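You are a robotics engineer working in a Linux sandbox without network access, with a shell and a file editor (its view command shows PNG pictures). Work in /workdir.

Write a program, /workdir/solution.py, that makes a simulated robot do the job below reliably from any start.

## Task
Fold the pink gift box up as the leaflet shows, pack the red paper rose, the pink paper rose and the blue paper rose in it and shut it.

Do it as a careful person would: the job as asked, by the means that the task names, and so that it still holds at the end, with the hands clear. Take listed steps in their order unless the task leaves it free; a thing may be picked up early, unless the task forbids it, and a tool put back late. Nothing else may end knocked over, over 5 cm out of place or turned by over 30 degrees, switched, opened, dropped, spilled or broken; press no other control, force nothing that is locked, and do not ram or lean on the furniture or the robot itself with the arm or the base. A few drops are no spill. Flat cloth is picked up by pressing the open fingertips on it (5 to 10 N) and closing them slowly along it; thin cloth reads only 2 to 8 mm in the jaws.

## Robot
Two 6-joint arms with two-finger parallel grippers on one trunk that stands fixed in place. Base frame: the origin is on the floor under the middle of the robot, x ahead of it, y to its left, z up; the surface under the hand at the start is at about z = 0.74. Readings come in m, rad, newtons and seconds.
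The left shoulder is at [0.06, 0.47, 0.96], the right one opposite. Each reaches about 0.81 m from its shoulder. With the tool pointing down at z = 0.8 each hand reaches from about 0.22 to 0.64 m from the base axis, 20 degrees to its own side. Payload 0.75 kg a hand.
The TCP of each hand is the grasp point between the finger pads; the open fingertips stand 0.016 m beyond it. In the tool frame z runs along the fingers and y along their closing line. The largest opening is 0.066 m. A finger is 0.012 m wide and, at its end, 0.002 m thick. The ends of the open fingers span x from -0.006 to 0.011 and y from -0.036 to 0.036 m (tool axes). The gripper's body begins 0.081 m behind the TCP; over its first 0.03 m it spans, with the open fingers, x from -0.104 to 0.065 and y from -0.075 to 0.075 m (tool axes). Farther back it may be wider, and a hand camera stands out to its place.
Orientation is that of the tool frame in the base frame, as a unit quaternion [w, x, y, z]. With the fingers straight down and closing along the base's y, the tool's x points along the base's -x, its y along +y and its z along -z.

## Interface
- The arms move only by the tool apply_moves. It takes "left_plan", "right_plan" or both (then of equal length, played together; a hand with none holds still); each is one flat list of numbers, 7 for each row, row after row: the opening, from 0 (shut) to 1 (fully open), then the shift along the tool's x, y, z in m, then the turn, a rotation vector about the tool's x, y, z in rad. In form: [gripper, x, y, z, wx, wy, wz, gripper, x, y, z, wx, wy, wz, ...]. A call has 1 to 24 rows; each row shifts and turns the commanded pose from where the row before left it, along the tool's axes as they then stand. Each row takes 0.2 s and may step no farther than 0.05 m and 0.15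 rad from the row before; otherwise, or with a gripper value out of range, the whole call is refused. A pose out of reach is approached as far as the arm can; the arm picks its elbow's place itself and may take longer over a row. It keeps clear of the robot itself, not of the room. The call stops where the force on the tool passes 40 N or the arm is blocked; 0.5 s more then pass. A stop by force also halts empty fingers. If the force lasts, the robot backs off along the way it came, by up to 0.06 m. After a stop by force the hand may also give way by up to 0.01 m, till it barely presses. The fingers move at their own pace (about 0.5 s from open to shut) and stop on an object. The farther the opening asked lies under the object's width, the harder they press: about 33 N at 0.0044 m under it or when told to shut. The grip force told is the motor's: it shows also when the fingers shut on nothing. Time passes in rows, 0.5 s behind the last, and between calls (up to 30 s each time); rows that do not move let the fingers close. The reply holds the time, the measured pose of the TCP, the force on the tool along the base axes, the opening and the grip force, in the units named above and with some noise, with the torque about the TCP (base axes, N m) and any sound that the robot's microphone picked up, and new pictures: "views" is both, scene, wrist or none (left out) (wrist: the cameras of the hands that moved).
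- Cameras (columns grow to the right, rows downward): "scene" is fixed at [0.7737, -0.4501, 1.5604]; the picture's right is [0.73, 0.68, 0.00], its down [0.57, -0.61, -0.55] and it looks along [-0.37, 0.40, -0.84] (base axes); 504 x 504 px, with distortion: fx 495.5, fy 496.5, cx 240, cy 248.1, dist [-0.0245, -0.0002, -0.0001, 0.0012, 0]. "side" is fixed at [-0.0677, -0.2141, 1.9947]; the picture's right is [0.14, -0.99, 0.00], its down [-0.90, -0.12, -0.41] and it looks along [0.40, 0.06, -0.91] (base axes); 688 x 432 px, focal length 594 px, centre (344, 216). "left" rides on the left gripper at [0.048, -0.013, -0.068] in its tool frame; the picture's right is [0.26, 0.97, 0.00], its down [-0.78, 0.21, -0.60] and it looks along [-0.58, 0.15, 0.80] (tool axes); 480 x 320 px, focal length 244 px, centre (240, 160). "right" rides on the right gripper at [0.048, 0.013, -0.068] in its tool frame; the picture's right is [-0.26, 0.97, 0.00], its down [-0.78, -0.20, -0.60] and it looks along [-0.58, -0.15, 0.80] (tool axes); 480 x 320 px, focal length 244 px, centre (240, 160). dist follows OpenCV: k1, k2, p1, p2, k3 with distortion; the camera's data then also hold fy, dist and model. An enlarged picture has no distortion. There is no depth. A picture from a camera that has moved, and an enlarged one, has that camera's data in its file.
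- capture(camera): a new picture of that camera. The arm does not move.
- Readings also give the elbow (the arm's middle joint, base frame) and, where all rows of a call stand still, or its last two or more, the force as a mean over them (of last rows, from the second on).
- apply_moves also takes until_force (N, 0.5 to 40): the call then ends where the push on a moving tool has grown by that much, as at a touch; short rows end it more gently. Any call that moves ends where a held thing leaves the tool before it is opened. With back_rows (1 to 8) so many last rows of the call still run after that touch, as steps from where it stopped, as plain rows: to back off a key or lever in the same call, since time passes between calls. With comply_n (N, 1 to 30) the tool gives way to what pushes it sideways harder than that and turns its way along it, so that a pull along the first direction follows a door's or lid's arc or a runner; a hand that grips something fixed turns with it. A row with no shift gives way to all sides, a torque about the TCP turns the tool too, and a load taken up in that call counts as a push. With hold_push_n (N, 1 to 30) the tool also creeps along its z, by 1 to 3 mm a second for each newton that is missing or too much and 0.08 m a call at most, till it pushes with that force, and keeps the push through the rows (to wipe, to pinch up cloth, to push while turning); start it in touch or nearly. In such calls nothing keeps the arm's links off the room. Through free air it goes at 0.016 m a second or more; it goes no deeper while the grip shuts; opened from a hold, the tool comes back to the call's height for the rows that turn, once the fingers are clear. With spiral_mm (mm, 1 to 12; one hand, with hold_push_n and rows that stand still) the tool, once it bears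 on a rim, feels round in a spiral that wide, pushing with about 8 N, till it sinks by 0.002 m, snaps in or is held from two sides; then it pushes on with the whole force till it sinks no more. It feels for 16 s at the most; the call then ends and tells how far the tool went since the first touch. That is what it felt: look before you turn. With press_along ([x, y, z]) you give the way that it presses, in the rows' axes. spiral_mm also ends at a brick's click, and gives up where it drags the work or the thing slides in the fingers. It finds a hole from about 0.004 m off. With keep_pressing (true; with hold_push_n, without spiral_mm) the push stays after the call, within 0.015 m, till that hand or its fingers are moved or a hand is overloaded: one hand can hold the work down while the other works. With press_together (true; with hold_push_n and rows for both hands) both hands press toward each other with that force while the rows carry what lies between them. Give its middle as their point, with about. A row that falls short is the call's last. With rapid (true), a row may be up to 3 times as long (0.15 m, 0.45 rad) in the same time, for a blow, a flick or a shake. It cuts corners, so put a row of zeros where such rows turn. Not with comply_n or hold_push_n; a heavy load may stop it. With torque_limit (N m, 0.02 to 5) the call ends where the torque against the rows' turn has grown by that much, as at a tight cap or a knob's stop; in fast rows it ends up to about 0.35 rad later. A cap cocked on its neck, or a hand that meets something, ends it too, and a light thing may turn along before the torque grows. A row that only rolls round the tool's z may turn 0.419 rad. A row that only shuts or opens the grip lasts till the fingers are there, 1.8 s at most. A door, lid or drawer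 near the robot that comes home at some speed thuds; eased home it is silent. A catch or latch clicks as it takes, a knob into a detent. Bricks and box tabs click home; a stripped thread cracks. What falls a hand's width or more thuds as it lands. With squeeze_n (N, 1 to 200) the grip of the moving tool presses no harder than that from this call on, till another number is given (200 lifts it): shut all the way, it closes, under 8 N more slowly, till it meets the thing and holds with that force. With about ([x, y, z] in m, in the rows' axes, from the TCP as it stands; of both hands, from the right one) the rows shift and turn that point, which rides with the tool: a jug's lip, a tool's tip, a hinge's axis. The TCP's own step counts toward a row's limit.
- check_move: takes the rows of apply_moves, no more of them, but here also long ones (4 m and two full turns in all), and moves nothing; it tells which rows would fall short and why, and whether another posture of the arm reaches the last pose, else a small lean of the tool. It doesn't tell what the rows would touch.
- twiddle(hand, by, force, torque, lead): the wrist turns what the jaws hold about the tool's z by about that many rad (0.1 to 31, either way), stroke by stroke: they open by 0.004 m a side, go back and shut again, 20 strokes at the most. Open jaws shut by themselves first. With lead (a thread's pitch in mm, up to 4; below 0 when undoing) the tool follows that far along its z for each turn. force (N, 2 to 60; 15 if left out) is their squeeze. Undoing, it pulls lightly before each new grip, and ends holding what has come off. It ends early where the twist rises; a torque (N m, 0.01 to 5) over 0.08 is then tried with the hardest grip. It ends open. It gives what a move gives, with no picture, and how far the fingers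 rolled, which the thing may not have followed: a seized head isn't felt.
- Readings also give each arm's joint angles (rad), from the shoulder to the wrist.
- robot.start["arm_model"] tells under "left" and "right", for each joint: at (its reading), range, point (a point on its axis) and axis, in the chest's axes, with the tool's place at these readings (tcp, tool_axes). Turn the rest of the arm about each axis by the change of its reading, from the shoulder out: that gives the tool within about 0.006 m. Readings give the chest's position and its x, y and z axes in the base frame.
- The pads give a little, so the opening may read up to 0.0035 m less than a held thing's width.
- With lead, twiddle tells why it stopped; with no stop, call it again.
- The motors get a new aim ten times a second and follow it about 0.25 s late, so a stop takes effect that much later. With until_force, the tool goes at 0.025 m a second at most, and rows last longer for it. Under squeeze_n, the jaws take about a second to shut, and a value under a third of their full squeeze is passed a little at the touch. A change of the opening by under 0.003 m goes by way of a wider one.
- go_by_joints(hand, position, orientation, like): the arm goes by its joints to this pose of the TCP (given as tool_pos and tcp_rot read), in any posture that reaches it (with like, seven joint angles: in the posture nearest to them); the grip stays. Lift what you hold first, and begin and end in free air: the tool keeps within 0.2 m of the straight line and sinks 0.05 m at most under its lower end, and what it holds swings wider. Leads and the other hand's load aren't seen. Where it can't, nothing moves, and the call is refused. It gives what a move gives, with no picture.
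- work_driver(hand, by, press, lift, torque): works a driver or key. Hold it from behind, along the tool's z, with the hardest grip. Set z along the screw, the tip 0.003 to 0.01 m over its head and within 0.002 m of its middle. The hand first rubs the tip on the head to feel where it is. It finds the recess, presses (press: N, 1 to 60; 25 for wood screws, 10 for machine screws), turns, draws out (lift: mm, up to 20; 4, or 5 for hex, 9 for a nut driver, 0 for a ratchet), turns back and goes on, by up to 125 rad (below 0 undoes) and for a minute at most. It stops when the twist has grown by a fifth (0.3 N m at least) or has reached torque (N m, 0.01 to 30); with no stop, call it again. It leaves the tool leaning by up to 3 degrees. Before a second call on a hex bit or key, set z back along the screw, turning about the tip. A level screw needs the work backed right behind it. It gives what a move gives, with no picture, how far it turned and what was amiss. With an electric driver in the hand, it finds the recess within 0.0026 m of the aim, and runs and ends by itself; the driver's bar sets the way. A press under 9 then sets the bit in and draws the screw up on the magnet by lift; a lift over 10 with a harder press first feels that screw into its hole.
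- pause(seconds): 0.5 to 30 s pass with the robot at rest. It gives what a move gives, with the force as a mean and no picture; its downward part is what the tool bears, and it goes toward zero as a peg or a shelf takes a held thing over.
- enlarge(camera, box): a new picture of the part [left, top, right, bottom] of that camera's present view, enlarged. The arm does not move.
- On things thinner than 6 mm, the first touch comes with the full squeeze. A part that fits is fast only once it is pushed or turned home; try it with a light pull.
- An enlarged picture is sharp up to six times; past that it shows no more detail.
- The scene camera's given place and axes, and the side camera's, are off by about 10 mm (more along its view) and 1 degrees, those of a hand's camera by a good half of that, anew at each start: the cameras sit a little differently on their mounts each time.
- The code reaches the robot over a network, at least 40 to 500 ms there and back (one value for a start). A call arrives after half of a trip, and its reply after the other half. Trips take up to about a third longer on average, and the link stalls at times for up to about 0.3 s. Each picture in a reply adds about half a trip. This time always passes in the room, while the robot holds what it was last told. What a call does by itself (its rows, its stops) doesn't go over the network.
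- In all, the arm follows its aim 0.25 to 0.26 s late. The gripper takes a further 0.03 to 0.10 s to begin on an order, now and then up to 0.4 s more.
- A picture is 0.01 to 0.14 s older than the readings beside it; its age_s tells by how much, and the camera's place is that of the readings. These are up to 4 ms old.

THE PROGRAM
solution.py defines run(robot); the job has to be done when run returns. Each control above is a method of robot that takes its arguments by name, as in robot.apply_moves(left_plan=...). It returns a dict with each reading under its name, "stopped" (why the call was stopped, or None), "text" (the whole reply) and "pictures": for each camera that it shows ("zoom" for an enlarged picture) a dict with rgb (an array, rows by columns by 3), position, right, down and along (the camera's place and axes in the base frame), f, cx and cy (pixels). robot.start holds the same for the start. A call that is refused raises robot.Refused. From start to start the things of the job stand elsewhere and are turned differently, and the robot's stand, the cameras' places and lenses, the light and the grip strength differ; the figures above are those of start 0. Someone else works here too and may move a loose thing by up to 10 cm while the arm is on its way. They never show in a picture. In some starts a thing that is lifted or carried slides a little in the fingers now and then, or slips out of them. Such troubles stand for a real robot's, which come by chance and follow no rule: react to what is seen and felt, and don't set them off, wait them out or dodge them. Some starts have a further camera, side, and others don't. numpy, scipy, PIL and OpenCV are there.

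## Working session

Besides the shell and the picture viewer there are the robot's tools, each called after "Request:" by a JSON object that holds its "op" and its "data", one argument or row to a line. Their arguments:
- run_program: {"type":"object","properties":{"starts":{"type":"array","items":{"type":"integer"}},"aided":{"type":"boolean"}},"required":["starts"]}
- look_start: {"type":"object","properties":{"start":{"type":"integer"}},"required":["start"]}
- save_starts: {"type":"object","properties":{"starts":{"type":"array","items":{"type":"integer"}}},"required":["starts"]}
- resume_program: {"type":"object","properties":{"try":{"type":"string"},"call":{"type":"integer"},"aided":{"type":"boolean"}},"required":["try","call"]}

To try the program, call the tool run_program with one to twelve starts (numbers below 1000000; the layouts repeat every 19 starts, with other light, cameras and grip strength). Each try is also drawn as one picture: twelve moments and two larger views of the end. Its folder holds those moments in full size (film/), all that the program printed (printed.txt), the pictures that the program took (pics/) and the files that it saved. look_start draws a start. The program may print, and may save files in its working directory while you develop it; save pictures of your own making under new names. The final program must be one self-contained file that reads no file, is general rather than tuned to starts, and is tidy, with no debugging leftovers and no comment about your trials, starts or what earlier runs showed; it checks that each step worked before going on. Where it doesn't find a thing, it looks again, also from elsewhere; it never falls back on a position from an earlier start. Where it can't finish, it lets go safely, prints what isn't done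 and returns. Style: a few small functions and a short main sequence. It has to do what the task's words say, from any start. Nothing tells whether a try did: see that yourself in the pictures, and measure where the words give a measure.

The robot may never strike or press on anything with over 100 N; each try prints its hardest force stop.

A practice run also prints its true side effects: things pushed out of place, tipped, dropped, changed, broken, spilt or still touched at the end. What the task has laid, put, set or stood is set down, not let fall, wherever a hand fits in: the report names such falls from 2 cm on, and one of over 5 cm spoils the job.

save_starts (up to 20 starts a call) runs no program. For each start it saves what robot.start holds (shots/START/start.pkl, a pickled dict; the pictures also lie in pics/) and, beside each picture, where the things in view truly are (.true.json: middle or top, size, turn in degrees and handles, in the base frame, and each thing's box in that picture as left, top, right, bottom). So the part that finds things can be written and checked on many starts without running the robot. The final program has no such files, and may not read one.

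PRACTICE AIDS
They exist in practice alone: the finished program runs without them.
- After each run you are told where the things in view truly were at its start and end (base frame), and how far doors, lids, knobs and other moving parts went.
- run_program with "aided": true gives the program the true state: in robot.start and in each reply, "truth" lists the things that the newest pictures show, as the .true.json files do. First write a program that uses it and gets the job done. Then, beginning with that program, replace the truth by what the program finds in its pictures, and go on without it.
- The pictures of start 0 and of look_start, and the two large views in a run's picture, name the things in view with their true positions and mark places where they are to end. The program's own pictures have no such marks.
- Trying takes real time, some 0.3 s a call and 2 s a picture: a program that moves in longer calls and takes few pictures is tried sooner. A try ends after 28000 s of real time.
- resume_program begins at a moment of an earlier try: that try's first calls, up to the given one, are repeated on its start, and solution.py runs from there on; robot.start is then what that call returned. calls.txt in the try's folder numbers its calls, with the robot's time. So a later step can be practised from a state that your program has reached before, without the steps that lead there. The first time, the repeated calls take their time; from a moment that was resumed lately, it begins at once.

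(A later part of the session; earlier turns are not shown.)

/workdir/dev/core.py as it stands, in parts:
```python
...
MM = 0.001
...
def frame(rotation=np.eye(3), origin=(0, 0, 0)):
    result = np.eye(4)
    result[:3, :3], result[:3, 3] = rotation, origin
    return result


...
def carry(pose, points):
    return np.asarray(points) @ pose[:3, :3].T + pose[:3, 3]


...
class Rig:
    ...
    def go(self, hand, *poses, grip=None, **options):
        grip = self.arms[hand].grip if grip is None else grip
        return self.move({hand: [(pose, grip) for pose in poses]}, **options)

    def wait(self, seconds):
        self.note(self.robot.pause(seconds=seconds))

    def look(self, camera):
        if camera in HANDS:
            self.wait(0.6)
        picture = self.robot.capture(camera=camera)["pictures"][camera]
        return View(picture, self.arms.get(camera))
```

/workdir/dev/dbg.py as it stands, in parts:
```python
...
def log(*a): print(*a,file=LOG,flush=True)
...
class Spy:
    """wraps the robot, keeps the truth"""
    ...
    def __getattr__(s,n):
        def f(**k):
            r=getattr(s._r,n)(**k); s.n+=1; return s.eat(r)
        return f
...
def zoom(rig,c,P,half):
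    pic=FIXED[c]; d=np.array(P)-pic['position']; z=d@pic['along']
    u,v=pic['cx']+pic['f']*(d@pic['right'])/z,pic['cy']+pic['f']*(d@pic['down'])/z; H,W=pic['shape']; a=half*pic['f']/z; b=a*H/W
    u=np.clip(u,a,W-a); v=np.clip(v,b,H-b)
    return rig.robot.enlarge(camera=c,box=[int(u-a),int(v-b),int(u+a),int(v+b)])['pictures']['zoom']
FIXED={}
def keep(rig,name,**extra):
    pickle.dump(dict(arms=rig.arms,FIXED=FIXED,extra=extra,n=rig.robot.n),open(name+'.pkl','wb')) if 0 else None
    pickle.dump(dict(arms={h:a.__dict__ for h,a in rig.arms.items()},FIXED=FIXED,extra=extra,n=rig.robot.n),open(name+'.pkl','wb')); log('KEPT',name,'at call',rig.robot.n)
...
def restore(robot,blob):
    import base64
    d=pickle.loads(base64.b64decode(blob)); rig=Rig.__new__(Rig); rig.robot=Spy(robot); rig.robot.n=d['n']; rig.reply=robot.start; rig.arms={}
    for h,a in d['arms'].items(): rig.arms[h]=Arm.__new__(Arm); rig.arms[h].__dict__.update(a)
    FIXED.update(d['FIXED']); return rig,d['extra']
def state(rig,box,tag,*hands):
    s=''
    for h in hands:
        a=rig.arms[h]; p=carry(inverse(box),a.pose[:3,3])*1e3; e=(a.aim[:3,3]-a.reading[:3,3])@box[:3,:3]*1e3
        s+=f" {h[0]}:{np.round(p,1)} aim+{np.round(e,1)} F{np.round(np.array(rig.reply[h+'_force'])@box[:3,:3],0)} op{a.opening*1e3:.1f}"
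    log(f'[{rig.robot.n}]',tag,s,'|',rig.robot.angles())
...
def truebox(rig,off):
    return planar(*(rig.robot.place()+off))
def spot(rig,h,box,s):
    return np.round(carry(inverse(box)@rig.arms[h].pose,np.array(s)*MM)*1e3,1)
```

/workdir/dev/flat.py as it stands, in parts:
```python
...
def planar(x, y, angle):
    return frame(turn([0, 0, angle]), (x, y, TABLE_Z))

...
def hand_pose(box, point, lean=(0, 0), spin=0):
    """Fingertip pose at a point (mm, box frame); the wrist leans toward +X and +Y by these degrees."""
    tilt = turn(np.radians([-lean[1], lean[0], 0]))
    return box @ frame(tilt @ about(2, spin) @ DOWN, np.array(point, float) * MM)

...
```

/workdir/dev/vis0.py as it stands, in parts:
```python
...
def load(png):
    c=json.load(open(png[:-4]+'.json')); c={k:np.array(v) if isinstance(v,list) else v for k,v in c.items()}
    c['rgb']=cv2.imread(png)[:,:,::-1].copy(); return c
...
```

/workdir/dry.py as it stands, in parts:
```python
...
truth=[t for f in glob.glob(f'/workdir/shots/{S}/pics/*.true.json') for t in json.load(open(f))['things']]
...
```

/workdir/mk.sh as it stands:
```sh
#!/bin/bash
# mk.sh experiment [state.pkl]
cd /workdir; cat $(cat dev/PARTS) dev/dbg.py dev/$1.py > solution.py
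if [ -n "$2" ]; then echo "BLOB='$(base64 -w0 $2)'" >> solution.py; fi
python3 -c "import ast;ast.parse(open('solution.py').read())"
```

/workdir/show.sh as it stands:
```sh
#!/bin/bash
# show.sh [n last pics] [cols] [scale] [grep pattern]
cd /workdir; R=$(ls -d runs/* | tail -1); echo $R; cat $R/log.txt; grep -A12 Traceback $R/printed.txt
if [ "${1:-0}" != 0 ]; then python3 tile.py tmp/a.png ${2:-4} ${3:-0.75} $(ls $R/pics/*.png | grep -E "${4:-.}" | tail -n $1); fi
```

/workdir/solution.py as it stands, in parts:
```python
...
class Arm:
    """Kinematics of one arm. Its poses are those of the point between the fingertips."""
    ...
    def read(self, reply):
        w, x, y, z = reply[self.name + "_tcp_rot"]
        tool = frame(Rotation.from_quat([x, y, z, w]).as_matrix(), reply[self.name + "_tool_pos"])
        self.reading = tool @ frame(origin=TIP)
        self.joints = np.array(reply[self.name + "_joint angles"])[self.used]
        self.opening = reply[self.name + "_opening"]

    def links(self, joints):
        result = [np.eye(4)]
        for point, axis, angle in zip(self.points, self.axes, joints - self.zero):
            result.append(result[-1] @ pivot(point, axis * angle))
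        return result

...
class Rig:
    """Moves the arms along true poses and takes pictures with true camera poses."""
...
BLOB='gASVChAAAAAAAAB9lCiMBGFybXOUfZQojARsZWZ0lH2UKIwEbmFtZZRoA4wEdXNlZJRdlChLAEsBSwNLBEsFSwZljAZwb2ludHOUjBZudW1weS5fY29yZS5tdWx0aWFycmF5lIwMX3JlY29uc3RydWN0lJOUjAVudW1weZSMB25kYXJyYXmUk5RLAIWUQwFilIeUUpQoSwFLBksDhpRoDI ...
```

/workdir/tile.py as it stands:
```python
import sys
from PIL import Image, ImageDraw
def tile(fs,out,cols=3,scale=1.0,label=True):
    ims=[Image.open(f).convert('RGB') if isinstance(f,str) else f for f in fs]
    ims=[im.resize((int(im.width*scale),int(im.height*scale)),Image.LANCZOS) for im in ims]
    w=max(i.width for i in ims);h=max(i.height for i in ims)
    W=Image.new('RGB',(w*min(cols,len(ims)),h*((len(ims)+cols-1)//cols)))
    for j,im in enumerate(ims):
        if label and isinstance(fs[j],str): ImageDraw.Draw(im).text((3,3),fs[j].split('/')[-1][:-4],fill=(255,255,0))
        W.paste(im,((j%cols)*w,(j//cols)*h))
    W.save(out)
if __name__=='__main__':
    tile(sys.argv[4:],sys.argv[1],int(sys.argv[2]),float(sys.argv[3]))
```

```bash
cd /workdir && ./show.sh 2 2 1.2
```

```text
runs/015_start8
[49] z6  l:[44.5 12.9  7.2] aim+[ 0.5 -2.7  1.2] F[-7.  5.  3.] op0.1 |  box=[0.371, -0.074, 0.741],170.0,0
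[50] z-20  l:[51.6  5.9  4.1] aim+[ -6.7   3.8 -21.8] F[-8.  8. 18.] op0.1 | Ls=0.2 LB=0.3 RB=0.2 box=[0.376, -0.081, 0.741],170.0,0
[52] down [-119.7    2.2    0.4]  r:[-87.4   2.2   7.4] aim+[-0.3 -2.2 -3.5] F[0. 1. 2.] op66.1 | Ls=0.2 LB=0.3 RB=0.2 box=[0.377, -0.082, 0.741],170.0,0
[53] in [-116.3    3.1   -0.5]  r:[-84.    4.5   6.2] aim+[20.3 -4.7 -2.2] F[ -9. -10.  11.] op66.1 | Ls=0.2 LB=0.3 RB=0.2 box=[0.377, -0.082, 0.741],170.0,0
[57] z3 [-114.3    4.2   -0.4]  r:[-82.    5.1   6.3] aim+[18.2 -5.2  3.6] F[-6. -1.  4.] op66.1 | Ls=0.2 LB=0.3 RB=0.2 box=[0.378, -0.083, 0.741],170.0,0
[58] z6 [-112.7    2.5   -0.1]  r:[-80.4   3.3   6.6] aim+[16.7 -3.4  6.3] F[-5. -2. -1.] op66.1 | Ls=0.2 Rs=0.4 LB=0.3 RB=0.2 box=[0.379, -0.083, 0.741],171.0,0
[59] z8 [-112.2    1.7    0.4]  r:[-79.8   2.4   7. ] aim+[16.1 -2.5  7.9] F[-5. -2. -2.] op66.1 | Ls=0.2 Rs=0.9 LB=0.3 RB=0.2 box=[0.379, -0.084, 0.741],171.0,0
[60] z9 [-112.     1.3    0.8]  r:[-79.7   2.    7.3] aim+[16.  -2.1  8.6] F[-4. -0. -3.] op66.1 | Ls=0.2 Rs=1.2 LB=0.3 RB=0.2 box=[0.379, -0.084, 0.741],171.0,0
[61] z10 [-112.     1.     0.7]  r:[-79.6   1.8   7.2] aim+[16.  -1.9  9.7] F[-5.  2. -4.] op66.1 | Ls=0.2 Rs=1.5 LB=0.3 RB=0.2 box=[0.38, -0.084, 0.741],171.0,0
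[62] z11 [-111.9    0.4    0.9]  r:[-79.6   1.2   7.5] aim+[15.9 -1.3 10.3] F[-5. -0. -4.] op66.1 | Ls=0.2 Rs=1.7 LB=0.3 RB=0.2 box=[0.38, -0.084, 0.741],171.0,0
[63] z12 [-111.8    0.4    1.3]  r:[-79.5   1.3   7.9] aim+[15.8 -1.4 11. ] F[-5.  0. -4.] op66.1 | Ls=0.2 Rs=2.1 LB=0.3 RB=0.2 box=[0.38, -0.084, 0.741],171.0,0
[64] z13 [-111.8    0.4    1.6]  r:[-79.5   1.2   8.1] aim+[15.8 -1.3 11.7] F[-4.  2. -4.] op66.1 | Ls=0.2 Rs=2.4 LB=0.3 RB=0.2 box=[0.38, -0.084, 0.741],171.0,0
[65] z14 [-111.9   -0.2    1.9]  r:[-79.5   0.6   8.5] aim+[15.8 -0.8 12.4] F[-5.  2. -5.] op66.1 | Ls=0.2 Rs=2.7 LB=0.3 RB=0.2 box=[0.38, -0.084, 0.741],171.0,0
[66] z15 [-108.7   -1.1    3.8]  r:[-76.4  -0.3  10.5] aim+[12.7  0.2 11.4] F[-1.  3. -3.] op66.1 | Ls=0.2 Rs=1.2 LB=0.3 RB=0.2 box=[0.38, -0.084, 0.741],171.0,0
[67] z16 [-96.3  -4.7   4.8]  r:[-63.9  -4.7  11.5] aim+[ 0.3  4.8 11.4] F[ 1.  2. -3.] op66.1 | Ls=0.2 Rs=1.2 LB=0.3 RB=0.2 box=[0.38, -0.084, 0.741],171.0,0
[68] up [-108.1    0.1   20.8]  r:[-75.8   0.3  27.7] aim+[-1.9 -0.2  9.2] F[ 2.  6. -3.] op66.1 | Ls=0.2 Rs=1.2 LB=0.3 RB=0.2 box=[0.38, -0.084, 0.741],171.0,0
[69] down [-116.5    3.4    1.1]  r:[-84.3   3.3   8.1] aim+[-3.5 -3.3 -4.2] F[0. 1. 2.] op66.1 | Ls=0.2 Rs=1.2 LB=0.3 RB=0.2 box=[0.38, -0.084, 0.741],171.0,0
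[70] in [-114.9    2.9   -0.3]  r:[-82.6   4.4   6.4] aim+[18.8 -4.6 -2.5] F[ -9. -11.   9.] op66.1 | Ls=0.2 Rs=1.2 LB=0.3 RB=0.2 box=[0.38, -0.084, 0.741],171.0,0
[71] z3 [-114.6    3.1    0.2]  r:[-82.3   4.3   6.8] aim+[18.6 -4.5  3.1] F[-8. -5.  0.] op66.1 | Ls=0.2 Rs=1.8 LB=0.3 RB=0.2 box=[0.38, -0.084, 0.741],171.0,0
[72] z6 [-114.4    3.1    0.8]  r:[-82.1   4.1   7.3] aim+[18.3 -4.3  5.6] F[-7. -3. -2.] op66.1 | Ls=0.2 Rs=2.3 LB=0.3 RB=0.2 box=[0.38, -0.084, 0.741],171.0,0
[73] z8 [-114.2    2.8    0.8]  r:[-81.9   3.8   7.4] aim+[18.2 -3.9  7.5] F[-5.  1. -3.] op66.1 | Ls=0.2 Rs=2.6 LB=0.3 RB=0.2 box=[0.381, -0.084, 0.741],171.0,0
[74] z9 [-114.2    2.7    0.9]  r:[-81.9   3.6   7.4] aim+[18.1 -3.8  8.5] F[-4.  2. -4.] op66.1 | Ls=0.2 Rs=2.8 LB=0.3 RB=0.2 box=[0.381, -0.084, 0.741],171.0,0
[75] z10 [-114.1    2.7    1.1]  r:[-81.8   3.7   7.6] aim+[18.  -3.8  9.3] F[-5.  1. -5.] op66.1 | Ls=0.2 Rs=3.0 LB=0.3 RB=0.2 box=[0.381, -0.084, 0.741],171.0,0
[76] z11 [-113.9    2.5    1.3]  r:[-81.6   3.4   7.8] aim+[17.9 -3.5 10.1] F[-4.  2. -4.] op66.1 | Ls=0.2 Rs=3.3 LB=0.3 RB=0.2 box=[0.381, -0.085, 0.741],171.0,0
[77] z12 [-113.7    2.5    1.6]  r:[-81.4   3.4   8.1] aim+[17.7 -3.5 10.7] F[-4.  6. -5.] op66.1 | Ls=0.2 Rs=3.6 LB=0.3 RB=0.2 box=[0.381, -0.085, 0.741],172.0,0
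[78] z13 [-113.6    2.1    1.9]  r:[-81.3   3.    8.3] aim+[17.5 -3.1 11.5] F[-5.  3. -5.] op66.1 | Ls=0.2 Rs=3.8 LB=0.3 RB=0.2 box=[0.381, -0.085, 0.741],172.0,0
[79] z14 [-113.4    1.8    2.2]  r:[-81.1   2.7   8.6] aim+[17.3 -2.8 12.2] F[-4.  4. -6.] op66.1 | Ls=0.2 Rs=4.1 LB=0.3 RB=0.2 box=[0.381, -0.085, 0.741],172.0,0
[80] z15 [-113.3    1.7    2.5]  r:[-80.9   2.6   8.9] aim+[17.2 -2.7 12.9] F[-3.  4. -5.] op66.1 | Ls=0.2 Rs=4.5 LB=0.3 RB=0.2 box=[0.381, -0.085, 0.741],172.0,0
[81] z16 [-113.     1.4    2.8]  r:[-80.6   2.3   9.2] aim+[16.9 -2.4 13.6] F[-4.  4. -6.] op66.1 | Ls=0.2 Rs=5.4 LB=0.3 RB=0.2 box=[0.381, -0.085, 0.742],172.0,0
[82] z18 [-113.2    1.     4.4]  r:[-80.8   1.9  10.9] aim+[17.1 -2.  14. ] F[-4.  6. -7.] op66.1 | Ls=0.2 Rs=7.0 LB=0.3 RB=0.2 box=[0.381, -0.085, 0.742],172.0,0
[83] up [-110.8   -0.1   22. ]  r:[-78.5   0.1  28.7] aim+[ 0.9 -0.1  8.1] F[ 2.  6. -3.] op66.1 | Ls=1.4 LB=0.3 RB=0.2 bw=0.4 box=[0.382, -0.085, 0.741],172.0,0
```

```bash
cd /workdir && cat > dev/e5.py <<'E'
def run(robot):
    rig,ex=restore(robot,BLOB)
    place=ex['place']; off=place-np.array([.371,-.074,np.radians(-10)])
    box=planar(*place)
    H=lambda p,l,s: hand_pose(box,p,l,s)
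    rig.go('right',H((-110,-100,80),(0,-20),0))
    rig.go('left',H((30,15,60),(0,40),0))
    for z in (6,-25):
        rig.go('left',H((30,15,z+2.5),(0,40),0)); state(rig,box,f'z{z}','left')
    S=np.array([0,33,0.])
    R=lambda x,z: H((x,0,z),(-12,0),90)@frame(origin=-S*MM)
    def st(t): state(rig,box,f'{t} {spot(rig,"right",box,S)}','right')
    rig.go('right',R(-120,60),grip=1)
    box=truebox(rig,off)
    rig.go('right',R(-120,15),R(-120,-3)); st('down')
    rig.go('right',R(-92,-3)); st('in')
    rig.go('right',R(-92,12)); st('up')
    rig.go('right',R(-122,12)); st('back')
    box=truebox(rig,off)
    rig.go('right',R(-122,-3)); st('down')
    rig.go('right',R(-92,-3)); st('in')
    for a in (5,10,15,20,25,30,40,50,60,75,90,105):
        c,s=np.cos(np.radians(a)),np.sin(np.radians(a)); pre=np.interp(a,(0,30,60),(24,20,12))
        rig.go('right',R(-71.5-43*c+pre,40*s*(1 if a<45 else .85)+11)); st(f'a{a}')
        if a in (30,90): zoom(rig,'scene',carry(box,[-0.05,0,0.03]),0.13); rig.look('right')
    for x in (-60,-70,-80,-90,-100,-110):
        rig.go('right',R(x,30)); st(f'x{x}')
    for i in range(2): rig.wait(5); state(rig,box,'wait')
E
./mk.sh e5 runs/009_start8/s0.pkl; python3 dry.py 8 2>&1 | tail -3
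```

```text
dry ok
```

Request:
{"op": "resume_program", "data": {
  "try": "009_start8",
  "call": 46,
  "aided": true
}}

```text
start 8: the program ran to its end; ended at 140 s after 37 calls; force stops 0; side effects: gift is still touched; picture: runs/016_start8/film.png
truly, at the start (base frame, m): pink gift box middle [0.371, -0.074, 0.741], turned 170.0 degrees; paper rose middle [0.531, 0.149, 0.753], turned -80.0 degrees; pink gift box inside top [0.371, -0.075, 0.743], turned 170.0 degrees; paper rose middle [0.406, 0.214, 0.754], turned 23.0 degrees; paper rose middle [0.299, 0.179, 0.754], turned -28.0 degrees; glue applicator middle [0.42, 0.325, 0.804], turned -90.0 degrees; fringed pompom middle [0.29, 0.35, 0.751], turned 90.0 degrees; pink gift box back wall middle [0.354, -0.171, 0.741], turned to -0.0 degrees (shut 90.0, open 0.0); pink gift box right back ear middle [0.263, -0.154, 0.741], turned to 0.0 degrees (shut 90.0, open 0.0); pink gift box right side middle [0.279, -0.058, 0.741], turned to 0.0 degrees (shut 90.0, open 0.0); pink gift box left back ear middle [0.446, -0.186, 0.741], turned to 0.0 degrees (shut 90.0, open 0.0); pink gift box left side middle [0.463, -0.09, 0.741], turned to 0.0 degrees (shut 90.0, open 0.0); pink gift box lid middle [0.338, -0.262, 0.741], turned to 0.0 degrees (shut 90.0, open 0.0); pink gift box right lid wing middle [0.255, -0.25, 0.741], turned to 0.0 degrees (shut 90.0, open 0.0); pink gift box front wall middle [0.388, 0.023, 0.741], turned to -0.0 degrees (shut 90.0, open 0.0); dotted tin lid middle [0.375, 0.475, 0.752], turned -90.0 degrees
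truly, at the end (base frame, m): pink gift box middle [0.387, -0.086, 0.741], turned 173.0 degrees; paper rose middle [0.531, 0.149, 0.753], turned -80.0 degrees; pink gift box inside top [0.387, -0.088, 0.743], turned 173.0 degrees; paper rose middle [0.406, 0.214, 0.754], turned 23.0 degrees; paper rose middle [0.299, 0.179, 0.754], turned -28.0 degrees; pink gift box right side middle [0.299, -0.076, 0.754], turned to 35.6 degrees (shut 90.0, open 0.0); pink gift box left side middle [0.48, -0.097, 0.742], turned to 0.5 degrees (shut 90.0, open 0.0); pink gift box front wall middle [0.399, 0.011, 0.742], turned to 0.0 degrees (shut 90.0, open 0.0); pink gift box left front ear middle [0.491, 0.002, 0.742], turned to 0.1 degrees (shut 90.0, open 0.0); pink gift box wall top middle [0.402, 0.036, 0.742], turned to 0.0 degrees (shut 90.0, open 0.0); pink gift box right front ear middle [0.311, 0.024, 0.754], turned to 0.0 degrees (shut 90.0, open 0.0); pink gift box right back ear middle [0.288, -0.173, 0.754], turned to 0.3 degrees (shut 90.0, open 0.0); pink gift box inner wall middle [0.404, 0.06, 0.742], turned to -0.0 degrees (shut 90.0, open 0.0); pink gift box back wall middle [0.376, -0.184, 0.741], turned to 0.1 degrees (shut 90.0, open 0.0); pink gift box left back ear middle [0.468, -0.194, 0.742], turned to 0.5 degrees (shut 90.0, open 0.0); pink gift box right lid wing middle [0.282, -0.27, 0.742], turned to 0.0 degrees (shut 90.0, open 0.0)
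truly, parts that move: pink gift box back wall turns from 90 (shut) to 0 (open) degrees: -0 at the start, -0 to 0.1 on the way, 0.1 at the end; pink gift box right back ear turns from 90 (shut) to 0 (open) degrees: 0 at the start, 0 to 0.3 on the way, 0.3 at the end; pink gift box right side turns from 90 (shut) to 0 (open) degrees: 0 at the start, 0 to 98.5 on the way, 35.6 at the end; pink gift box left back ear turns from 90 (shut) to 0 (open) degrees: 0 at the start, 0 to 0.5 on the way, 0.5 at the end; pink gift box left side turns from 90 (shut) to 0 (open) degrees: 0 at the start, 0 to 0.5 on the way, 0.5 at the end; pink gift box lid turns from 90 (shut) to 0 (open) degrees: 0 at the start, 0 to 0 on the way, -0 at the end; pink gift box right lid wing turns from 90 (shut) to 0 (open) degrees: 0 at the start, 0 to 0 on the way, 0 at the end; pink gift box front wall turns from 90 (shut) to 0 (open) degrees: -0 at the start, -0 to 0.1 on the way, 0 at the end
```

```bash
cd /workdir && ./show.sh 4 2 1
```

```text
runs/016_start8
[49] z6  l:[29.5 16.4  7.7] aim+[ 0.6 -1.3  0.8] F[-5.  4.  3.] op0.1 |  box=[0.371, -0.074, 0.741],170.0,0
[50] z-25  l:[38.2  8.   4. ] aim+[ -8.3   6.8 -26.8] F[-9.  9. 21.] op0.1 | Ls=0.4 LB=0.2 RB=0.3 box=[0.378, -0.083, 0.741],170.0,0
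[52] down [-120.1    2.4    0.6]  r:[-87.9   2.4   7.6] aim+[ 0.1 -2.4 -3.7] F[0. 1. 2.] op65.9 | Ls=0.4 LB=0.2 RB=0.3 box=[0.378, -0.084, 0.741],170.0,0
[53] in [-116.1    4.1   -0.4]  r:[-83.9   5.9   6.3] aim+[24.1 -6.1 -2.3] F[-11. -10.  14.] op65.9 | Ls=0.4 LB=0.2 RB=0.3 box=[0.378, -0.084, 0.741],170.0,0
[54] up [-111.5    0.2   -0.1]  r:[-79.1   1.2   6.4] aim+[19.5 -1.4 12.5] F[-3.  2. -4.] op65.9 | Ls=0.4 Rs=0.6 LB=0.3 RB=0.3 box=[0.381, -0.086, 0.741],172.0,0
[55] back [-122.1   -1.9    3.1]  r:[-89.8  -1.8   9.9] aim+[0.  1.8 8.9] F[ 2.  7. -4.] op65.9 | Ls=0.4 Rs=1.4 LB=0.3 RB=0.3 box=[0.381, -0.086, 0.741],172.0,0
[56] down [-124.6    3.2   -0.3]  r:[-92.4   3.4   6.7] aim+[ 2.6 -3.4 -2.8] F[-0.  2.  9.] op65.8 | Ls=0.4 Rs=1.4 LB=0.3 RB=0.3 box=[0.381, -0.086, 0.741],172.0,0
[57] in [-113.5    4.    -0.1]  r:[-81.2   5.5   6.6] aim+[21.5 -5.7 -2.6] F[-10. -10.   8.] op65.9 | Ls=0.4 Rs=1.0 LB=0.3 RB=0.3 box=[0.382, -0.086, 0.741],172.0,0
[58] a5 [-112.9    2.     1.6]  r:[-80.5   2.9   8. ] aim+[21.8 -3.1 13.4] F[-4.  3. -4.] op65.9 | Ls=0.4 Rs=3.4 LB=0.3 RB=0.3 box=[0.383, -0.087, 0.741],172.0,0
[59] a10 [-112.2    1.2    3.5]  r:[-79.8   2.2   9.9] aim+[20.9 -2.3 15. ] F[-5.  2. -6.] op65.9 | Ls=0.4 Rs=6.3 LB=0.3 RB=0.3 box=[0.383, -0.087, 0.741],173.0,0
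[60] a15 [-111.7    0.7    6.1]  r:[-79.3   1.6  12.5] aim+[20.6 -1.8 15.8] F[-4.  3. -7.] op65.9 | Ls=0.4 Rs=9.7 LB=0.3 RB=0.3 box=[0.384, -0.087, 0.741],173.0,0
[61] a20 [-111.3    0.2    8.6]  r:[-78.9   1.1  14.9] aim+[20.6 -1.3 16.7] F[-5.  3. -8.] op65.9 | Ls=0.4 Rs=12.7 LB=0.3 RB=0.3 box=[0.384, -0.088, 0.742],173.0,0
[62] a25 [-110.2   -0.3   11.6]  r:[-77.8   0.7  17.9] aim+[20.3 -0.8 16.9] F[-4.  4. -8.] op65.9 | Ls=0.4 Rs=16.0 LB=0.3 RB=0.3 box=[0.384, -0.088, 0.742],173.0,0
[63] a30 [-109.5   -0.6   14.3]  r:[-77.1   0.3  20.6] aim+[20.7 -0.5 17.2] F[-5.  3. -8.] op65.9 | Ls=0.5 Rs=19.0 LB=0.3 RB=0.3 box=[0.384, -0.088, 0.742],173.0,0
[67] a40 [-106.6   -0.6   20.1]  r:[-74.2   0.2  26.4] aim+[19.4 -0.4 17.1] F[-5.  2. -8.] op65.9 | Ls=0.5 Rs=28.8 LB=0.3 RB=0.3 box=[0.384, -0.088, 0.742],174.0,0
[68] a50 [-105.6   -1.    21.6]  r:[-73.2   0.2  27.9] aim+[21.  -0.3 16.1] F[-5. -1. -6.] op65.9 | Ls=0.5 Rs=31.5 LB=0.3 RB=0.3 box=[0.385, -0.088, 0.741],174.0,0
[69] a60 [-104.4   -0.8   23.4]  r:[-72.    0.5  29.5] aim+[23.4 -0.6 17.9] F[-6.  0. -6.] op65.9 | Ls=0.5 Rs=34.5 LB=0.3 RB=0.3 box=[0.385, -0.088, 0.741],174.0,0
[70] a75 [-97.6   1.2  29.3]  r:[-65.2   2.7  35.4] aim+[26.9 -2.8 15.4] F[-8. -2. -2.] op65.9 | Ls=0.5 Rs=45.0 LB=0.5 RB=0.3 box=[0.387, -0.087, 0.741],173.0,0
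[71] a90 [-80.2   3.7  36.9]  r:[-47.8   4.7  43.1] aim+[20.7 -4.9  8.8] F[-5.  1. -0.] op65.9 | Ls=0.5 Rs=71.8 LB=0.5 RB=0.3 box=[0.387, -0.086, 0.741],173.0,0
[75] a105 [-61.1   4.6  43.4]  r:[-28.8   5.2  50. ] aim+[12.8 -5.3  0.8] F[-6. -5.  3.] op65.9 | Ls=0.5 Rs=98.5 LB=0.5 RB=0.3 box=[0.387, -0.086, 0.741],173.0,0
[76] x-60 [-59.2   3.7  34.9]  r:[-26.9   3.7  41.8] aim+[-0.9 -3.7 -5. ] F[1. 1. 2.] op65.9 | Ls=0.5 Rs=47.3 LB=0.5 RB=0.3 box=[0.387, -0.086, 0.741],173.0,0
[77] x-70 [-68.5   1.5  29.4]  r:[-36.2   1.6  36.3] aim+[-1.6 -1.6  0.6] F[2. 3. 1.] op65.9 | Ls=0.5 Rs=47.3 LB=0.5 RB=0.3 box=[0.387, -0.086, 0.741],173.0,0
[78] x-80 [-80.7  -0.5  24.4]  r:[-48.4  -0.4  31.1] aim+[0.6 0.4 5.7] F[ 1.  5. -2.] op65.9 | Ls=0.5 Rs=47.3 LB=0.5 RB=0.3 box=[0.387, -0.086, 0.741],173.0,0
[79] x-90 [-87.8  -2.3  22.6]  r:[-55.5  -2.2  29.3] aim+[-2.2  2.2  7.5] F[ 3.  6. -2.] op65.8 | Ls=0.5 Rs=38.6 LB=0.5 RB=0.3 box=[0.387, -0.086, 0.741],173.0,0
[80] x-100 [-96.2  -2.9  22.1]  r:[-63.9  -3.   28.8] aim+[-3.9  3.   8. ] F[ 3.  6. -3.] op65.8 | Ls=0.5 Rs=30.6 LB=0.5 RB=0.3 box=[0.387, -0.086, 0.741],173.0,0
[81] x-110 [-109.1   -1.4   21.8]  r:[-76.8  -1.2  28.6] aim+[-1.   1.2  8.2] F[ 3.  6. -3.] op65.8 | Ls=0.5 Rs=34.9 LB=0.5 RB=0.3 box=[0.387, -0.086, 0.741],173.0,0
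[82] wait  | Ls=0.5 Rs=35.6 LB=0.5 RB=0.3 box=[0.387, -0.086, 0.741],173.0,0
[83] wait  | Ls=0.5 Rs=35.6 LB=0.5 RB=0.3 box=[0.387, -0.086, 0.741],173.0,0
```

```bash
cd /workdir && python3 - <<'E'
s=open('dev/dbg.py').read()
s=s.replace("""            r=getattr(s._r,n)(**k); s.n+=1""","""            snap(); r=getattr(s._r,n)(**k); s.n+=1""")
a=s.index("def keep("); b=s.index("def state(")
s=s[:a]+'''MEM={}; RIG=[]; SNAPS=open('snaps.pkl','wb')
def snap():
    if RIG:
        rig=RIG[0]; pickle.dump(dict(arms={h:a.__dict__ for h,a in rig.arms.items()},FIXED=FIXED,extra=MEM,n=rig.robot.n,truth=rig.robot.truth),SNAPS); SNAPS.flush()
import atexit; atexit.register(snap)
def mark(rig,name): log('MARK',name,'at call',rig.robot.n); snap()
def begin(robot):
    spy=Spy(robot)
    for c in ('scene','side'):
        p=robot.start.get('pictures',{}).get(c)
        if p: FIXED[c]={**{k:v for k,v in p.items() if k!='rgb'},'shape':p['rgb'].shape[:2]}
    RIG.append(Rig(spy)); return RIG[0]
def restore(robot,blob):
    import base64
    d=pickle.loads(base64.b64decode(blob)); rig=Rig.__new__(Rig); rig.robot=Spy(robot); rig.robot.n=d['n']; rig.reply=robot.start; rig.arms={}
    rig.robot.truth={**d.get('truth',{}),**rig.robot.truth}
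    for h,a in d['arms'].items(): rig.arms[h]=Arm.__new__(Arm); rig.arms[h].__dict__.update(a)
    FIXED.update(d['FIXED']); MEM.update(d['extra']); RIG.append(rig); return rig,MEM
'''+s[b:]
open('dev/dbg.py','w').write(s)
E
cat > mk.sh <<'E'
#!/bin/bash
# mk.sh experiment [state.pkl | run-number call]
cd /workdir; cat $(cat dev/PARTS) dev/dbg.py dev/$1.py > solution.py
if [ -n "$3" ]; then python3 - <<P
import pickle,glob
f=open(glob.glob('runs/$2_*/snaps.pkl')[0],'rb'); got=None
try:
    while True:
        d=pickle.load(f)
        if d['n']==$3: got=d
except EOFError: pass
assert got; pickle.dump(got,open('tmp/state.pkl','wb'))
P
echo "BLOB='$(base64 -w0 tmp/state.pkl)'" >> solution.py
elif [ -n "$2" ]; then echo "BLOB='$(base64 -w0 $2)'" >> solution.py; fi
python3 -c "import ast;ast.parse(open('solution.py').read())"
E
python3 - <<'E'
import pickle,runpy,os,numpy as np
os.chdir('/workdir/tmp'); G=runpy.run_path('/workdir/solution.py')
d=pickle.load(open('/workdir/runs/009_start8/s0.pkl','rb')); T=pickle.load(open('/workdir/runs/016_start8/track.pkl','rb'))
for h,ok,b,a,qb,q,z,F in T:
    A=G['Arm'].__new__(G['Arm']); A.__dict__.update(d['arms'][h]); d['arms'][h]['aim']=A.links(a)[-1]@A.home; d['arms'][h]['joints']=q; d['arms'][h]['grip']=1.0 if h=='right' else 0.0
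d['n']=83; d['extra']['off']=d['extra']['place']-np.array([.371,-.074,np.radians(-10)])
pickle.dump(d,open('/workdir/tmp/s16.pkl','wb'))
E
cat > dev/e5.py <<'E'
def run(robot):
    rig,ex=restore(robot,BLOB)
    box=truebox(rig,ex['off'])
    H=lambda p,l,s: hand_pose(box,p,l,s)
    R=lambda x,z: H((x,-15,z),(-10,-15),90)
    def st(t): state(rig,box,t,'right')
    def at(a):
        c,s=np.cos(np.radians(a)),np.sin(np.radians(a))
        return R(-71.5-43*c-5,43*s-12) if a<=90 else R(-71.5-31*c-3*s,31*s-3*c)
    rig.go('right',H((-100,0,80),(-12,0),90)); rig.go('right',R(-120,60),grip=0)
    for top,dwell in ((110,0),(125,0),(125,10),(140,0),(160,0),(175,0),(200,0)):
        now=rig.robot.truth['right side']['now']; a0=max(35,min(now-25,80))
        rig.go('right',R(-120,65),at(a0)); 
        rig.go('right',*[at(a) for a in np.arange(a0,top+.1,(top-a0)/8)]); st(f'top {top}')
        if dwell: rig.wait(dwell); st('dwell')
        if top==160: zoom(rig,'scene',carry(box,[-0.05,0,0.03]),0.13); rig.look('right')
        rig.go('right',*[at(a) for a in np.arange(top,a0-.1,-(top-a0)/8)]); st('back')
        rig.wait(3); st('rest')
    rig.wait(20); st('rest'); mark(rig,'end')
E
./mk.sh e5 tmp/s16.pkl; python3 dry.py 8 2>&1 | tail -3
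```

```text
dry ok
```

Request:
{"op": "resume_program", "data": {
  "try": "016_start8",
  "call": 83,
  "aided": true
}}

```text
start 8: the program ran to its end; ended at 250 s after 35 calls; force stops 1, the hardest at 42 N; side effects: gift is still touched; picture: runs/017_start8/film.png
truly, at the start (base frame, m): pink gift box middle [0.371, -0.074, 0.741], turned 170.0 degrees; paper rose middle [0.531, 0.149, 0.753], turned -80.0 degrees; pink gift box inside top [0.371, -0.075, 0.743], turned 170.0 degrees; paper rose middle [0.406, 0.214, 0.754], turned 23.0 degrees; paper rose middle [0.299, 0.179, 0.754], turned -28.0 degrees; glue applicator middle [0.42, 0.325, 0.804], turned -90.0 degrees; fringed pompom middle [0.29, 0.35, 0.751], turned 90.0 degrees; pink gift box back wall middle [0.354, -0.171, 0.741], turned to -0.0 degrees (shut 90.0, open 0.0); pink gift box right back ear middle [0.263, -0.154, 0.741], turned to 0.0 degrees (shut 90.0, open 0.0); pink gift box right side middle [0.279, -0.058, 0.741], turned to 0.0 degrees (shut 90.0, open 0.0); pink gift box left back ear middle [0.446, -0.186, 0.741], turned to 0.0 degrees (shut 90.0, open 0.0); pink gift box left side middle [0.463, -0.09, 0.741], turned to 0.0 degrees (shut 90.0, open 0.0); pink gift box lid middle [0.338, -0.262, 0.741], turned to 0.0 degrees (shut 90.0, open 0.0); pink gift box right lid wing middle [0.255, -0.25, 0.741], turned to 0.0 degrees (shut 90.0, open 0.0); pink gift box front wall middle [0.388, 0.023, 0.741], turned to -0.0 degrees (shut 90.0, open 0.0); dotted tin lid middle [0.375, 0.475, 0.752], turned -90.0 degrees
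truly, at the end (base frame, m): pink gift box middle [0.399, -0.082, 0.741], turned 171.0 degrees; paper rose middle [0.531, 0.149, 0.753], turned -80.0 degrees; pink gift box inside top [0.399, -0.083, 0.743], turned 171.0 degrees; paper rose middle [0.406, 0.214, 0.754], turned 23.0 degrees; paper rose middle [0.299, 0.179, 0.754], turned -28.0 degrees; pink gift box right side middle [0.326, -0.07, 0.763], turned to 82.9 degrees (shut 90.0, open 0.0); pink gift box left side middle [0.491, -0.096, 0.742], turned to 0.5 degrees (shut 90.0, open 0.0); pink gift box front wall middle [0.414, 0.016, 0.742], turned to 0.8 degrees (shut 90.0, open 0.0); pink gift box right back ear middle [0.307, -0.166, 0.762], turned to -10.3 degrees (shut 90.0, open 0.0); pink gift box left front ear middle [0.506, 0.003, 0.742], turned to 0.5 degrees (shut 90.0, open 0.0); pink gift box wall top middle [0.418, 0.04, 0.742], turned to -0.1 degrees (shut 90.0, open 0.0); pink gift box inner wall middle [0.422, 0.065, 0.742], turned to -0.0 degrees (shut 90.0, open 0.0); pink gift box right front ear middle [0.336, 0.029, 0.762], turned to -10.2 degrees (shut 90.0, open 0.0); pink gift box back wall middle [0.384, -0.179, 0.741], turned to 0.0 degrees (shut 90.0, open 0.0); pink gift box left back ear middle [0.476, -0.192, 0.742], turned to 0.4 degrees (shut 90.0, open 0.0); pink gift box right lid wing middle [0.287, -0.261, 0.742], turned to 0.0 degrees (shut 90.0, open 0.0)
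truly, parts that move: pink gift box back wall turns from 90 (shut) to 0 (open) degrees: -0 at the start, -0 to 0.4 on the way, 0 at the end; pink gift box right back ear turns from 90 (shut) to 0 (open) degrees: 0 at the start, -25.8 to 0.3 on the way, -10.3 at the end; pink gift box right side turns from 90 (shut) to 0 (open) degrees: 0 at the start, 0 to 144.5 on the way, 82.9 at the end; pink gift box left back ear turns from 90 (shut) to 0 (open) degrees: 0 at the start, 0 to 0.5 on the way, 0.4 at the end; pink gift box left side turns from 90 (shut) to 0 (open) degrees: 0 at the start, 0 to 0.5 on the way, 0.5 at the end; pink gift box lid turns from 90 (shut) to 0 (open) degrees: 0 at the start, 0 to 0 on the way, -0 at the end; pink gift box right lid wing turns from 90 (shut) to 0 (open) degrees: 0 at the start, 0 to 0 on the way, 0 at the end; pink gift box front wall turns from 90 (shut) to 0 (open) degrees: -0 at the start, -0 to 1.2 on the way, 0.8 at the end
```

```bash
cd /workdir && ./show.sh 2 2 1
```

```text
runs/017_start8
[87] top 110  r:[-73.  -10.9  34.2] aim+[ 9.2 -4.1 -3.9] F[-5. -3.  6.] op0.0 | Ls=0.5 Rs=92.7 LB=0.5 RB=0.3 fw=0.2 bw=0.2 box=[0.39, -0.085, 0.741],173.0,0
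[88] back  r:[-107.9  -12.3   17.7] aim+[-3.8 -2.7 -5. ] F[1. 1. 2.] op0.0 | Ls=0.5 Rs=49.0 LB=0.5 RB=0.3 fw=0.2 bw=0.2 box=[0.39, -0.085, 0.741],173.0,0
[89] rest  r:[-108.4  -12.9   16.8] aim+[-3.4 -2.  -4.1] F[-0.  1.  2.] op0.0 | Ls=0.5 Rs=49.0 LB=0.5 RB=0.3 fw=0.2 bw=0.2 box=[0.39, -0.085, 0.741],173.0,0
[91] top 125  r:[-66.3 -12.9  27.8] aim+[10.1 -2.1 -0.6] F[-7. -5.  4.] op0.0 | Ls=0.5 Rs=103.9 LB=0.5 RB=0.3 fw=0.2 bw=0.2 box=[0.39, -0.085, 0.741],173.0,0
[92] back  r:[-108.8  -10.5   18. ] aim+[-2.9 -4.4 -5.3] F[0. 1. 2.] op0.0 | Ls=0.5 Rs=54.0 LB=0.5 RB=0.3 fw=0.2 bw=0.2 box=[0.39, -0.085, 0.741],173.0,0
[93] rest  r:[-109.1  -11.1   17.4] aim+[-2.7 -3.9 -4.7] F[0. 1. 2.] op0.0 | Ls=0.5 Rs=54.0 LB=0.5 RB=0.3 fw=0.2 bw=0.2 box=[0.39, -0.085, 0.741],173.0,0
[95] top 125  r:[-66.3 -12.7  27.3] aim+[10.1 -2.4 -0.1] F[-6. -6.  3.] op0.0 | Ls=0.5 Rs=104.8 LB=0.5 RB=0.3 fw=0.2 bw=0.2 box=[0.39, -0.085, 0.741],173.0,0
[96] dwell  r:[-65.8 -11.8  27.2] aim+[ 9.5 -3.2 -0. ] F[-5. -3.  2.] op0.0 | Ls=0.5 Rs=105.1 LB=0.4 RB=0.3 fw=0.2 bw=0.2 box=[0.39, -0.085, 0.741],173.0,0
[97] back  r:[-108.7  -10.9   17.7] aim+[-3.1 -4.  -5. ] F[0. 0. 2.] op0.0 | Ls=0.5 Rs=61.4 LB=0.4 RB=0.3 fw=0.2 box=[0.39, -0.085, 0.741],173.0,0
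[98] rest  r:[-109.3  -11.3   17.1] aim+[-2.5 -3.6 -4.4] F[-0. -0.  2.] op0.0 | Ls=0.5 Rs=61.4 LB=0.4 RB=0.3 fw=0.2 box=[0.39, -0.085, 0.741],173.0,0
[100] top 140  r:[-62.3 -10.3  23.8] aim+[12.5 -4.7 -1.6] F[-7. -5.  5.] op0.0 | Ls=0.5 Rs=115.6 LB=0.4 RB=0.3 fw=0.2 box=[0.39, -0.085, 0.741],173.0,0
[101] back  r:[-108.6  -13.1   16.1] aim+[-2.5 -1.9 -2.6] F[1. 3. 1.] op0.0 | Ls=0.5 Rs=64.3 LB=0.4 RB=0.3 fw=0.2 box=[0.39, -0.085, 0.741],173.0,0
[102] rest  r:[-109.   -13.7   15.6] aim+[-2.2 -1.3 -2.1] F[1. 1. 1.] op0.0 | Ls=0.5 Rs=64.3 LB=0.4 RB=0.3 fw=0.2 box=[0.39, -0.085, 0.741],173.0,0
[104] top 160  r:[-58.9  -8.5  17. ] aim+[15.4 -6.6 -3.5] F[-7. -4.  6.] op0.0 | Ls=0.5 Rs=133.3 LB=0.4 box=[0.39, -0.085, 0.741],173.0,0
[108] back  r:[-108.   -13.8   16.5] aim+[-1.8 -1.2 -1.3] F[2. 3. 0.] op0.0 | Ls=0.5 Rs=75.5 RF=-1.0 LB=0.4 RB=-1.0 box=[0.39, -0.085, 0.741],173.0,0
[109] rest  r:[-108.2  -14.2   16.2] aim+[-1.7 -0.8 -1. ] F[ 0.  1. -0.] op0.0 | Ls=0.5 Rs=75.5 RF=-1.0 LB=0.4 RB=-1.0 box=[0.39, -0.085, 0.741],173.0,0
[111] top 175  r:[-52.6  -9.5  17. ] aim+[ 11.6  -5.6 -11.2] F[-14. -16.  25.] op0.0 | Ls=0.5 Rs=141.7 RF=-12.1 LB=0.4 RB=-12.1 bw=0.2 box=[0.391, -0.084, 0.741],173.0,0
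[112] back  r:[-103.5  -15.4   18. ] aim+[-0.4  0.3  3.2] F[ 1.  5. -2.] op0.0 | Ls=0.5 Rs=80.0 RF=-8.3 LB=0.4 RB=-8.3 box=[0.391, -0.084, 0.741],173.0,0
[113] rest  r:[-103.7  -15.8   18.1] aim+[-0.2  0.8  3.1] F[ 2.  4. -2.] op0.0 | Ls=0.5 Rs=80.0 RF=-8.3 LB=0.4 RB=-8.3 box=[0.391, -0.084, 0.741],173.0,0
   call 115 STOPPED stopped in row 9 (right hand): the force on the tool passed its limit at 42 N (the readings are from after the stop); the commanded pose is now the measured one
[115] top 200  r:[-48.7  -6.8  16.9] aim+[0. 0. 0.] F[-2. -2.  6.] op0.0 | Ls=0.5 Rs=144.5 LF=0.6 RF=-25.8 LB=0.4 RB=-25.8 fw=1.2 bw=0.4 box=[0.395, -0.081, 0.741],171.0,0
[116] back  r:[-99.5 -18.2  18. ] aim+[-1.7  3.2  5.2] F[ 2.  5. -3.] op0.0 | Ls=0.5 Rs=82.9 LF=0.5 RF=-10.2 LB=0.4 RB=-10.3 fw=0.8 box=[0.399, -0.081, 0.741],171.0,0
[117] rest  r:[-99.7 -18.6  18.1] aim+[-1.5  3.6  5.1] F[ 2.  4. -2.] op0.0 | Ls=0.5 Rs=82.9 LF=0.5 RF=-10.2 LB=0.4 RB=-10.3 fw=0.8 box=[0.399, -0.081, 0.741],171.0,0
[118] rest  r:[-100.3  -18.7   19.6] aim+[-0.9  3.7  3.6] F[-0.  2. -1.] op0.0 | Ls=0.5 Rs=82.9 LF=0.5 RF=-10.2 LB=0.4 RB=-10.3 fw=0.8 box=[0.399, -0.082, 0.741],171.0,0
MARK end at call 118
```

```bash
cd /workdir
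cat > dev/e5.py <<'E'
def run(robot):
    rig,ex=restore(robot,BLOB)
    box=truebox(rig,ex['off'])
    H=lambda p,l,s: hand_pose(box,p,l,s)
    R=lambda x,z: H((x,-15,z),(-10,-15),90)
    def st(t): state(rig,box,t,'right')
    def at(a):
        c,s=np.cos(np.radians(a)),np.sin(np.radians(a))
        return R(-71.5-43*c-5,43*s-12) if a<=90 else R(-71.5-31*c-3*s,31*s-3*c)
    rig.go('right',H((-100,0,80),(-12,0),90)); rig.go('right',R(-120,60),grip=0)
    a0=35;rig.go('right',R(-120,65),at(a0)); 
    for top,dwell in ((120,0),(120,0),(120,4),(120,8),(120,16),(120,30),(120,60),(120,90)):
        rig.go('right',*[at(a) for a in np.arange(a0,top+.1,(top-a0)/8)]); st(f'top {top}')
        for d in range(0,dwell,30): rig.wait(min(30,dwell))
        if dwell: st(f'dwell {dwell}')
        rig.go('right',*[at(a) for a in np.arange(top,a0-.1,-(top-a0)/8)]); st('back')
    for i in range(3): rig.wait(30); st('rest')
    mark(rig,'end')
E
./mk.sh e5 tmp/s16.pkl; python3 dry.py 8 2>&1 | tail -3
```

```text
dry ok
```

Request:
{"op": "resume_program", "data": {
  "try": "016_start8",
  "call": 83,
  "aided": true
}}

```text
start 8: the program ran to its end; ended at 492 s after 31 calls; force stops 0; side effects: gift is still touched; picture: runs/018_start8/film.png
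truly, at the start (base frame, m): pink gift box middle [0.371, -0.074, 0.741], turned 170.0 degrees; paper rose middle [0.531, 0.149, 0.753], turned -80.0 degrees; pink gift box inside top [0.371, -0.075, 0.743], turned 170.0 degrees; paper rose middle [0.406, 0.214, 0.754], turned 23.0 degrees; paper rose middle [0.299, 0.179, 0.754], turned -28.0 degrees; glue applicator middle [0.42, 0.325, 0.804], turned -90.0 degrees; fringed pompom middle [0.29, 0.35, 0.751], turned 90.0 degrees; pink gift box back wall middle [0.354, -0.171, 0.741], turned to -0.0 degrees (shut 90.0, open 0.0); pink gift box right back ear middle [0.263, -0.154, 0.741], turned to 0.0 degrees (shut 90.0, open 0.0); pink gift box right side middle [0.279, -0.058, 0.741], turned to 0.0 degrees (shut 90.0, open 0.0); pink gift box left back ear middle [0.446, -0.186, 0.741], turned to 0.0 degrees (shut 90.0, open 0.0); pink gift box left side middle [0.463, -0.09, 0.741], turned to 0.0 degrees (shut 90.0, open 0.0); pink gift box lid middle [0.338, -0.262, 0.741], turned to 0.0 degrees (shut 90.0, open 0.0); pink gift box right lid wing middle [0.255, -0.25, 0.741], turned to 0.0 degrees (shut 90.0, open 0.0); pink gift box front wall middle [0.388, 0.023, 0.741], turned to -0.0 degrees (shut 90.0, open 0.0); dotted tin lid middle [0.375, 0.475, 0.752], turned -90.0 degrees
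truly, at the end (base frame, m): pink gift box middle [0.391, -0.084, 0.741], turned 173.0 degrees; paper rose middle [0.531, 0.149, 0.753], turned -80.0 degrees; pink gift box inside top [0.391, -0.086, 0.743], turned 173.0 degrees; paper rose middle [0.406, 0.214, 0.754], turned 23.0 degrees; paper rose middle [0.299, 0.179, 0.754], turned -28.0 degrees; pink gift box right side middle [0.31, -0.073, 0.76], turned to 60.7 degrees (shut 90.0, open 0.0); pink gift box left side middle [0.483, -0.096, 0.742], turned to 0.4 degrees (shut 90.0, open 0.0); pink gift box front wall middle [0.404, 0.014, 0.742], turned to 0.1 degrees (shut 90.0, open 0.0); pink gift box right back ear middle [0.297, -0.17, 0.76], turned to 0.2 degrees (shut 90.0, open 0.0); pink gift box left front ear middle [0.496, 0.004, 0.742], turned to 0.1 degrees (shut 90.0, open 0.0); pink gift box wall top middle [0.407, 0.038, 0.742], turned to -0.0 degrees (shut 90.0, open 0.0); pink gift box right front ear middle [0.323, 0.026, 0.76], turned to 0.0 degrees (shut 90.0, open 0.0); pink gift box inner wall middle [0.41, 0.063, 0.742], turned to -0.0 degrees (shut 90.0, open 0.0); pink gift box back wall middle [0.378, -0.181, 0.741], turned to 0.1 degrees (shut 90.0, open 0.0); pink gift box left back ear middle [0.47, -0.193, 0.742], turned to 0.3 degrees (shut 90.0, open 0.0); pink gift box right lid wing middle [0.283, -0.265, 0.742], turned to -0.0 degrees (shut 90.0, open 0.0)
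truly, parts that move: pink gift box back wall turns from 90 (shut) to 0 (open) degrees: -0 at the start, -0 to 0.2 on the way, 0.1 at the end; pink gift box right back ear turns from 90 (shut) to 0 (open) degrees: 0 at the start, 0 to 0.3 on the way, 0.2 at the end; pink gift box right side turns from 90 (shut) to 0 (open) degrees: 0 at the start, 0 to 103.8 on the way, 60.7 at the end; pink gift box left back ear turns from 90 (shut) to 0 (open) degrees: 0 at the start, 0 to 0.5 on the way, 0.3 at the end; pink gift box left side turns from 90 (shut) to 0 (open) degrees: 0 at the start, 0 to 0.5 on the way, 0.4 at the end; pink gift box lid turns from 90 (shut) to 0 (open) degrees: 0 at the start, 0 to 0 on the way, 0 at the end; pink gift box right lid wing turns from 90 (shut) to 0 (open) degrees: 0 at the start, 0 to 0 on the way, -0 at the end; pink gift box front wall turns from 90 (shut) to 0 (open) degrees: -0 at the start, -0 to 0.2 on the way, 0.1 at the end
```

```bash
cd /workdir && ./show.sh | sed 's/ r:.*|//; s/Ls=[0-9.]* //; s/ LB.*//'
```

```text
runs/018_start8
[87] top 120  Rs=101.1
[88] back  Rs=52.1
[89] top 120  Rs=102.8
[90] back  Rs=55.3
[91] top 120  Rs=102.9
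[92] dwell 4  Rs=103.5
[93] back  Rs=59.9
[94] top 120  Rs=102.9
[95] dwell 8  Rs=103.5
[96] back  Rs=60.6
[97] top 120  Rs=102.6
[98] dwell 16  Rs=103.5
[99] back  Rs=60.6
[100] top 120  Rs=102.2
[101] dwell 30  Rs=103.8
[102] back  Rs=60.8
[103] top 120  Rs=102.5
[105] dwell 60  Rs=103.5
[106] back  Rs=60.8
[107] top 120  Rs=102.6
[110] dwell 90  Rs=103.6
[111] back  Rs=60.8
[112] rest  Rs=60.8
[113] rest  Rs=60.7
[114] rest  Rs=60.7
MARK end at call 114
```

```bash
cd /workdir
cat > tmp/fitk.py <<'E'
import pickle,runpy,os,glob,numpy as np
os.chdir('/workdir/tmp'); G=runpy.run_path('/workdir/solution.py'); np.set_printoptions(precision=3,suppress=True,linewidth=200)
d=pickle.load(open('/workdir/runs/009_start8/s0.pkl','rb'))
for hand in ('left','right'):
    A=G['Arm'].__new__(G['Arm']); A.__dict__.update(d['arms'][hand]); X=[];Y=[]
    for f in glob.glob('/workdir/runs/*_start8/track.pkl'):
        for h,ok,b,a,qb,q,z,F in pickle.load(open(f,'rb')):
            if h!=hand or not ok or a is None: continue
            L=A.links(q); tcp=(L[-1]@A.home@G['frame'](origin=-G['TIP']))[:3,3]
            ax=np.array([l[:3,:3]@x for l,x in zip(L,A.axes)]); pt=np.array([G['carry'](l,p) for l,p in zip(L,A.points)])
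            J=np.c_[np.cross(ax,tcp-pt),ax].T
            M=np.linalg.inv(J.T)[:3]
            X.append(np.c_[M*(q-a),M]); Y.append(F)
    X=np.concatenate(X);Y=np.concatenate(Y)
    k=np.linalg.lstsq(X,Y,rcond=None)[0]; print(hand,len(Y),k,(X@k-Y).std(),Y.std())
E
python3 tmp/fitk.py
```

```text
left 84 [  76.379  174.443   15.31  -180.03    28.631   15.414   -1.904   -1.873   -0.065   -0.446   -0.44     1.962] 2.514474725287858 6.257391434324552
right 606 [ 57.825 103.637  74.142 -17.71    8.037  13.427   0.024  -0.848   0.189   0.108  -0.191  -0.04 ] 2.2097031703167707 4.298657332564788
```

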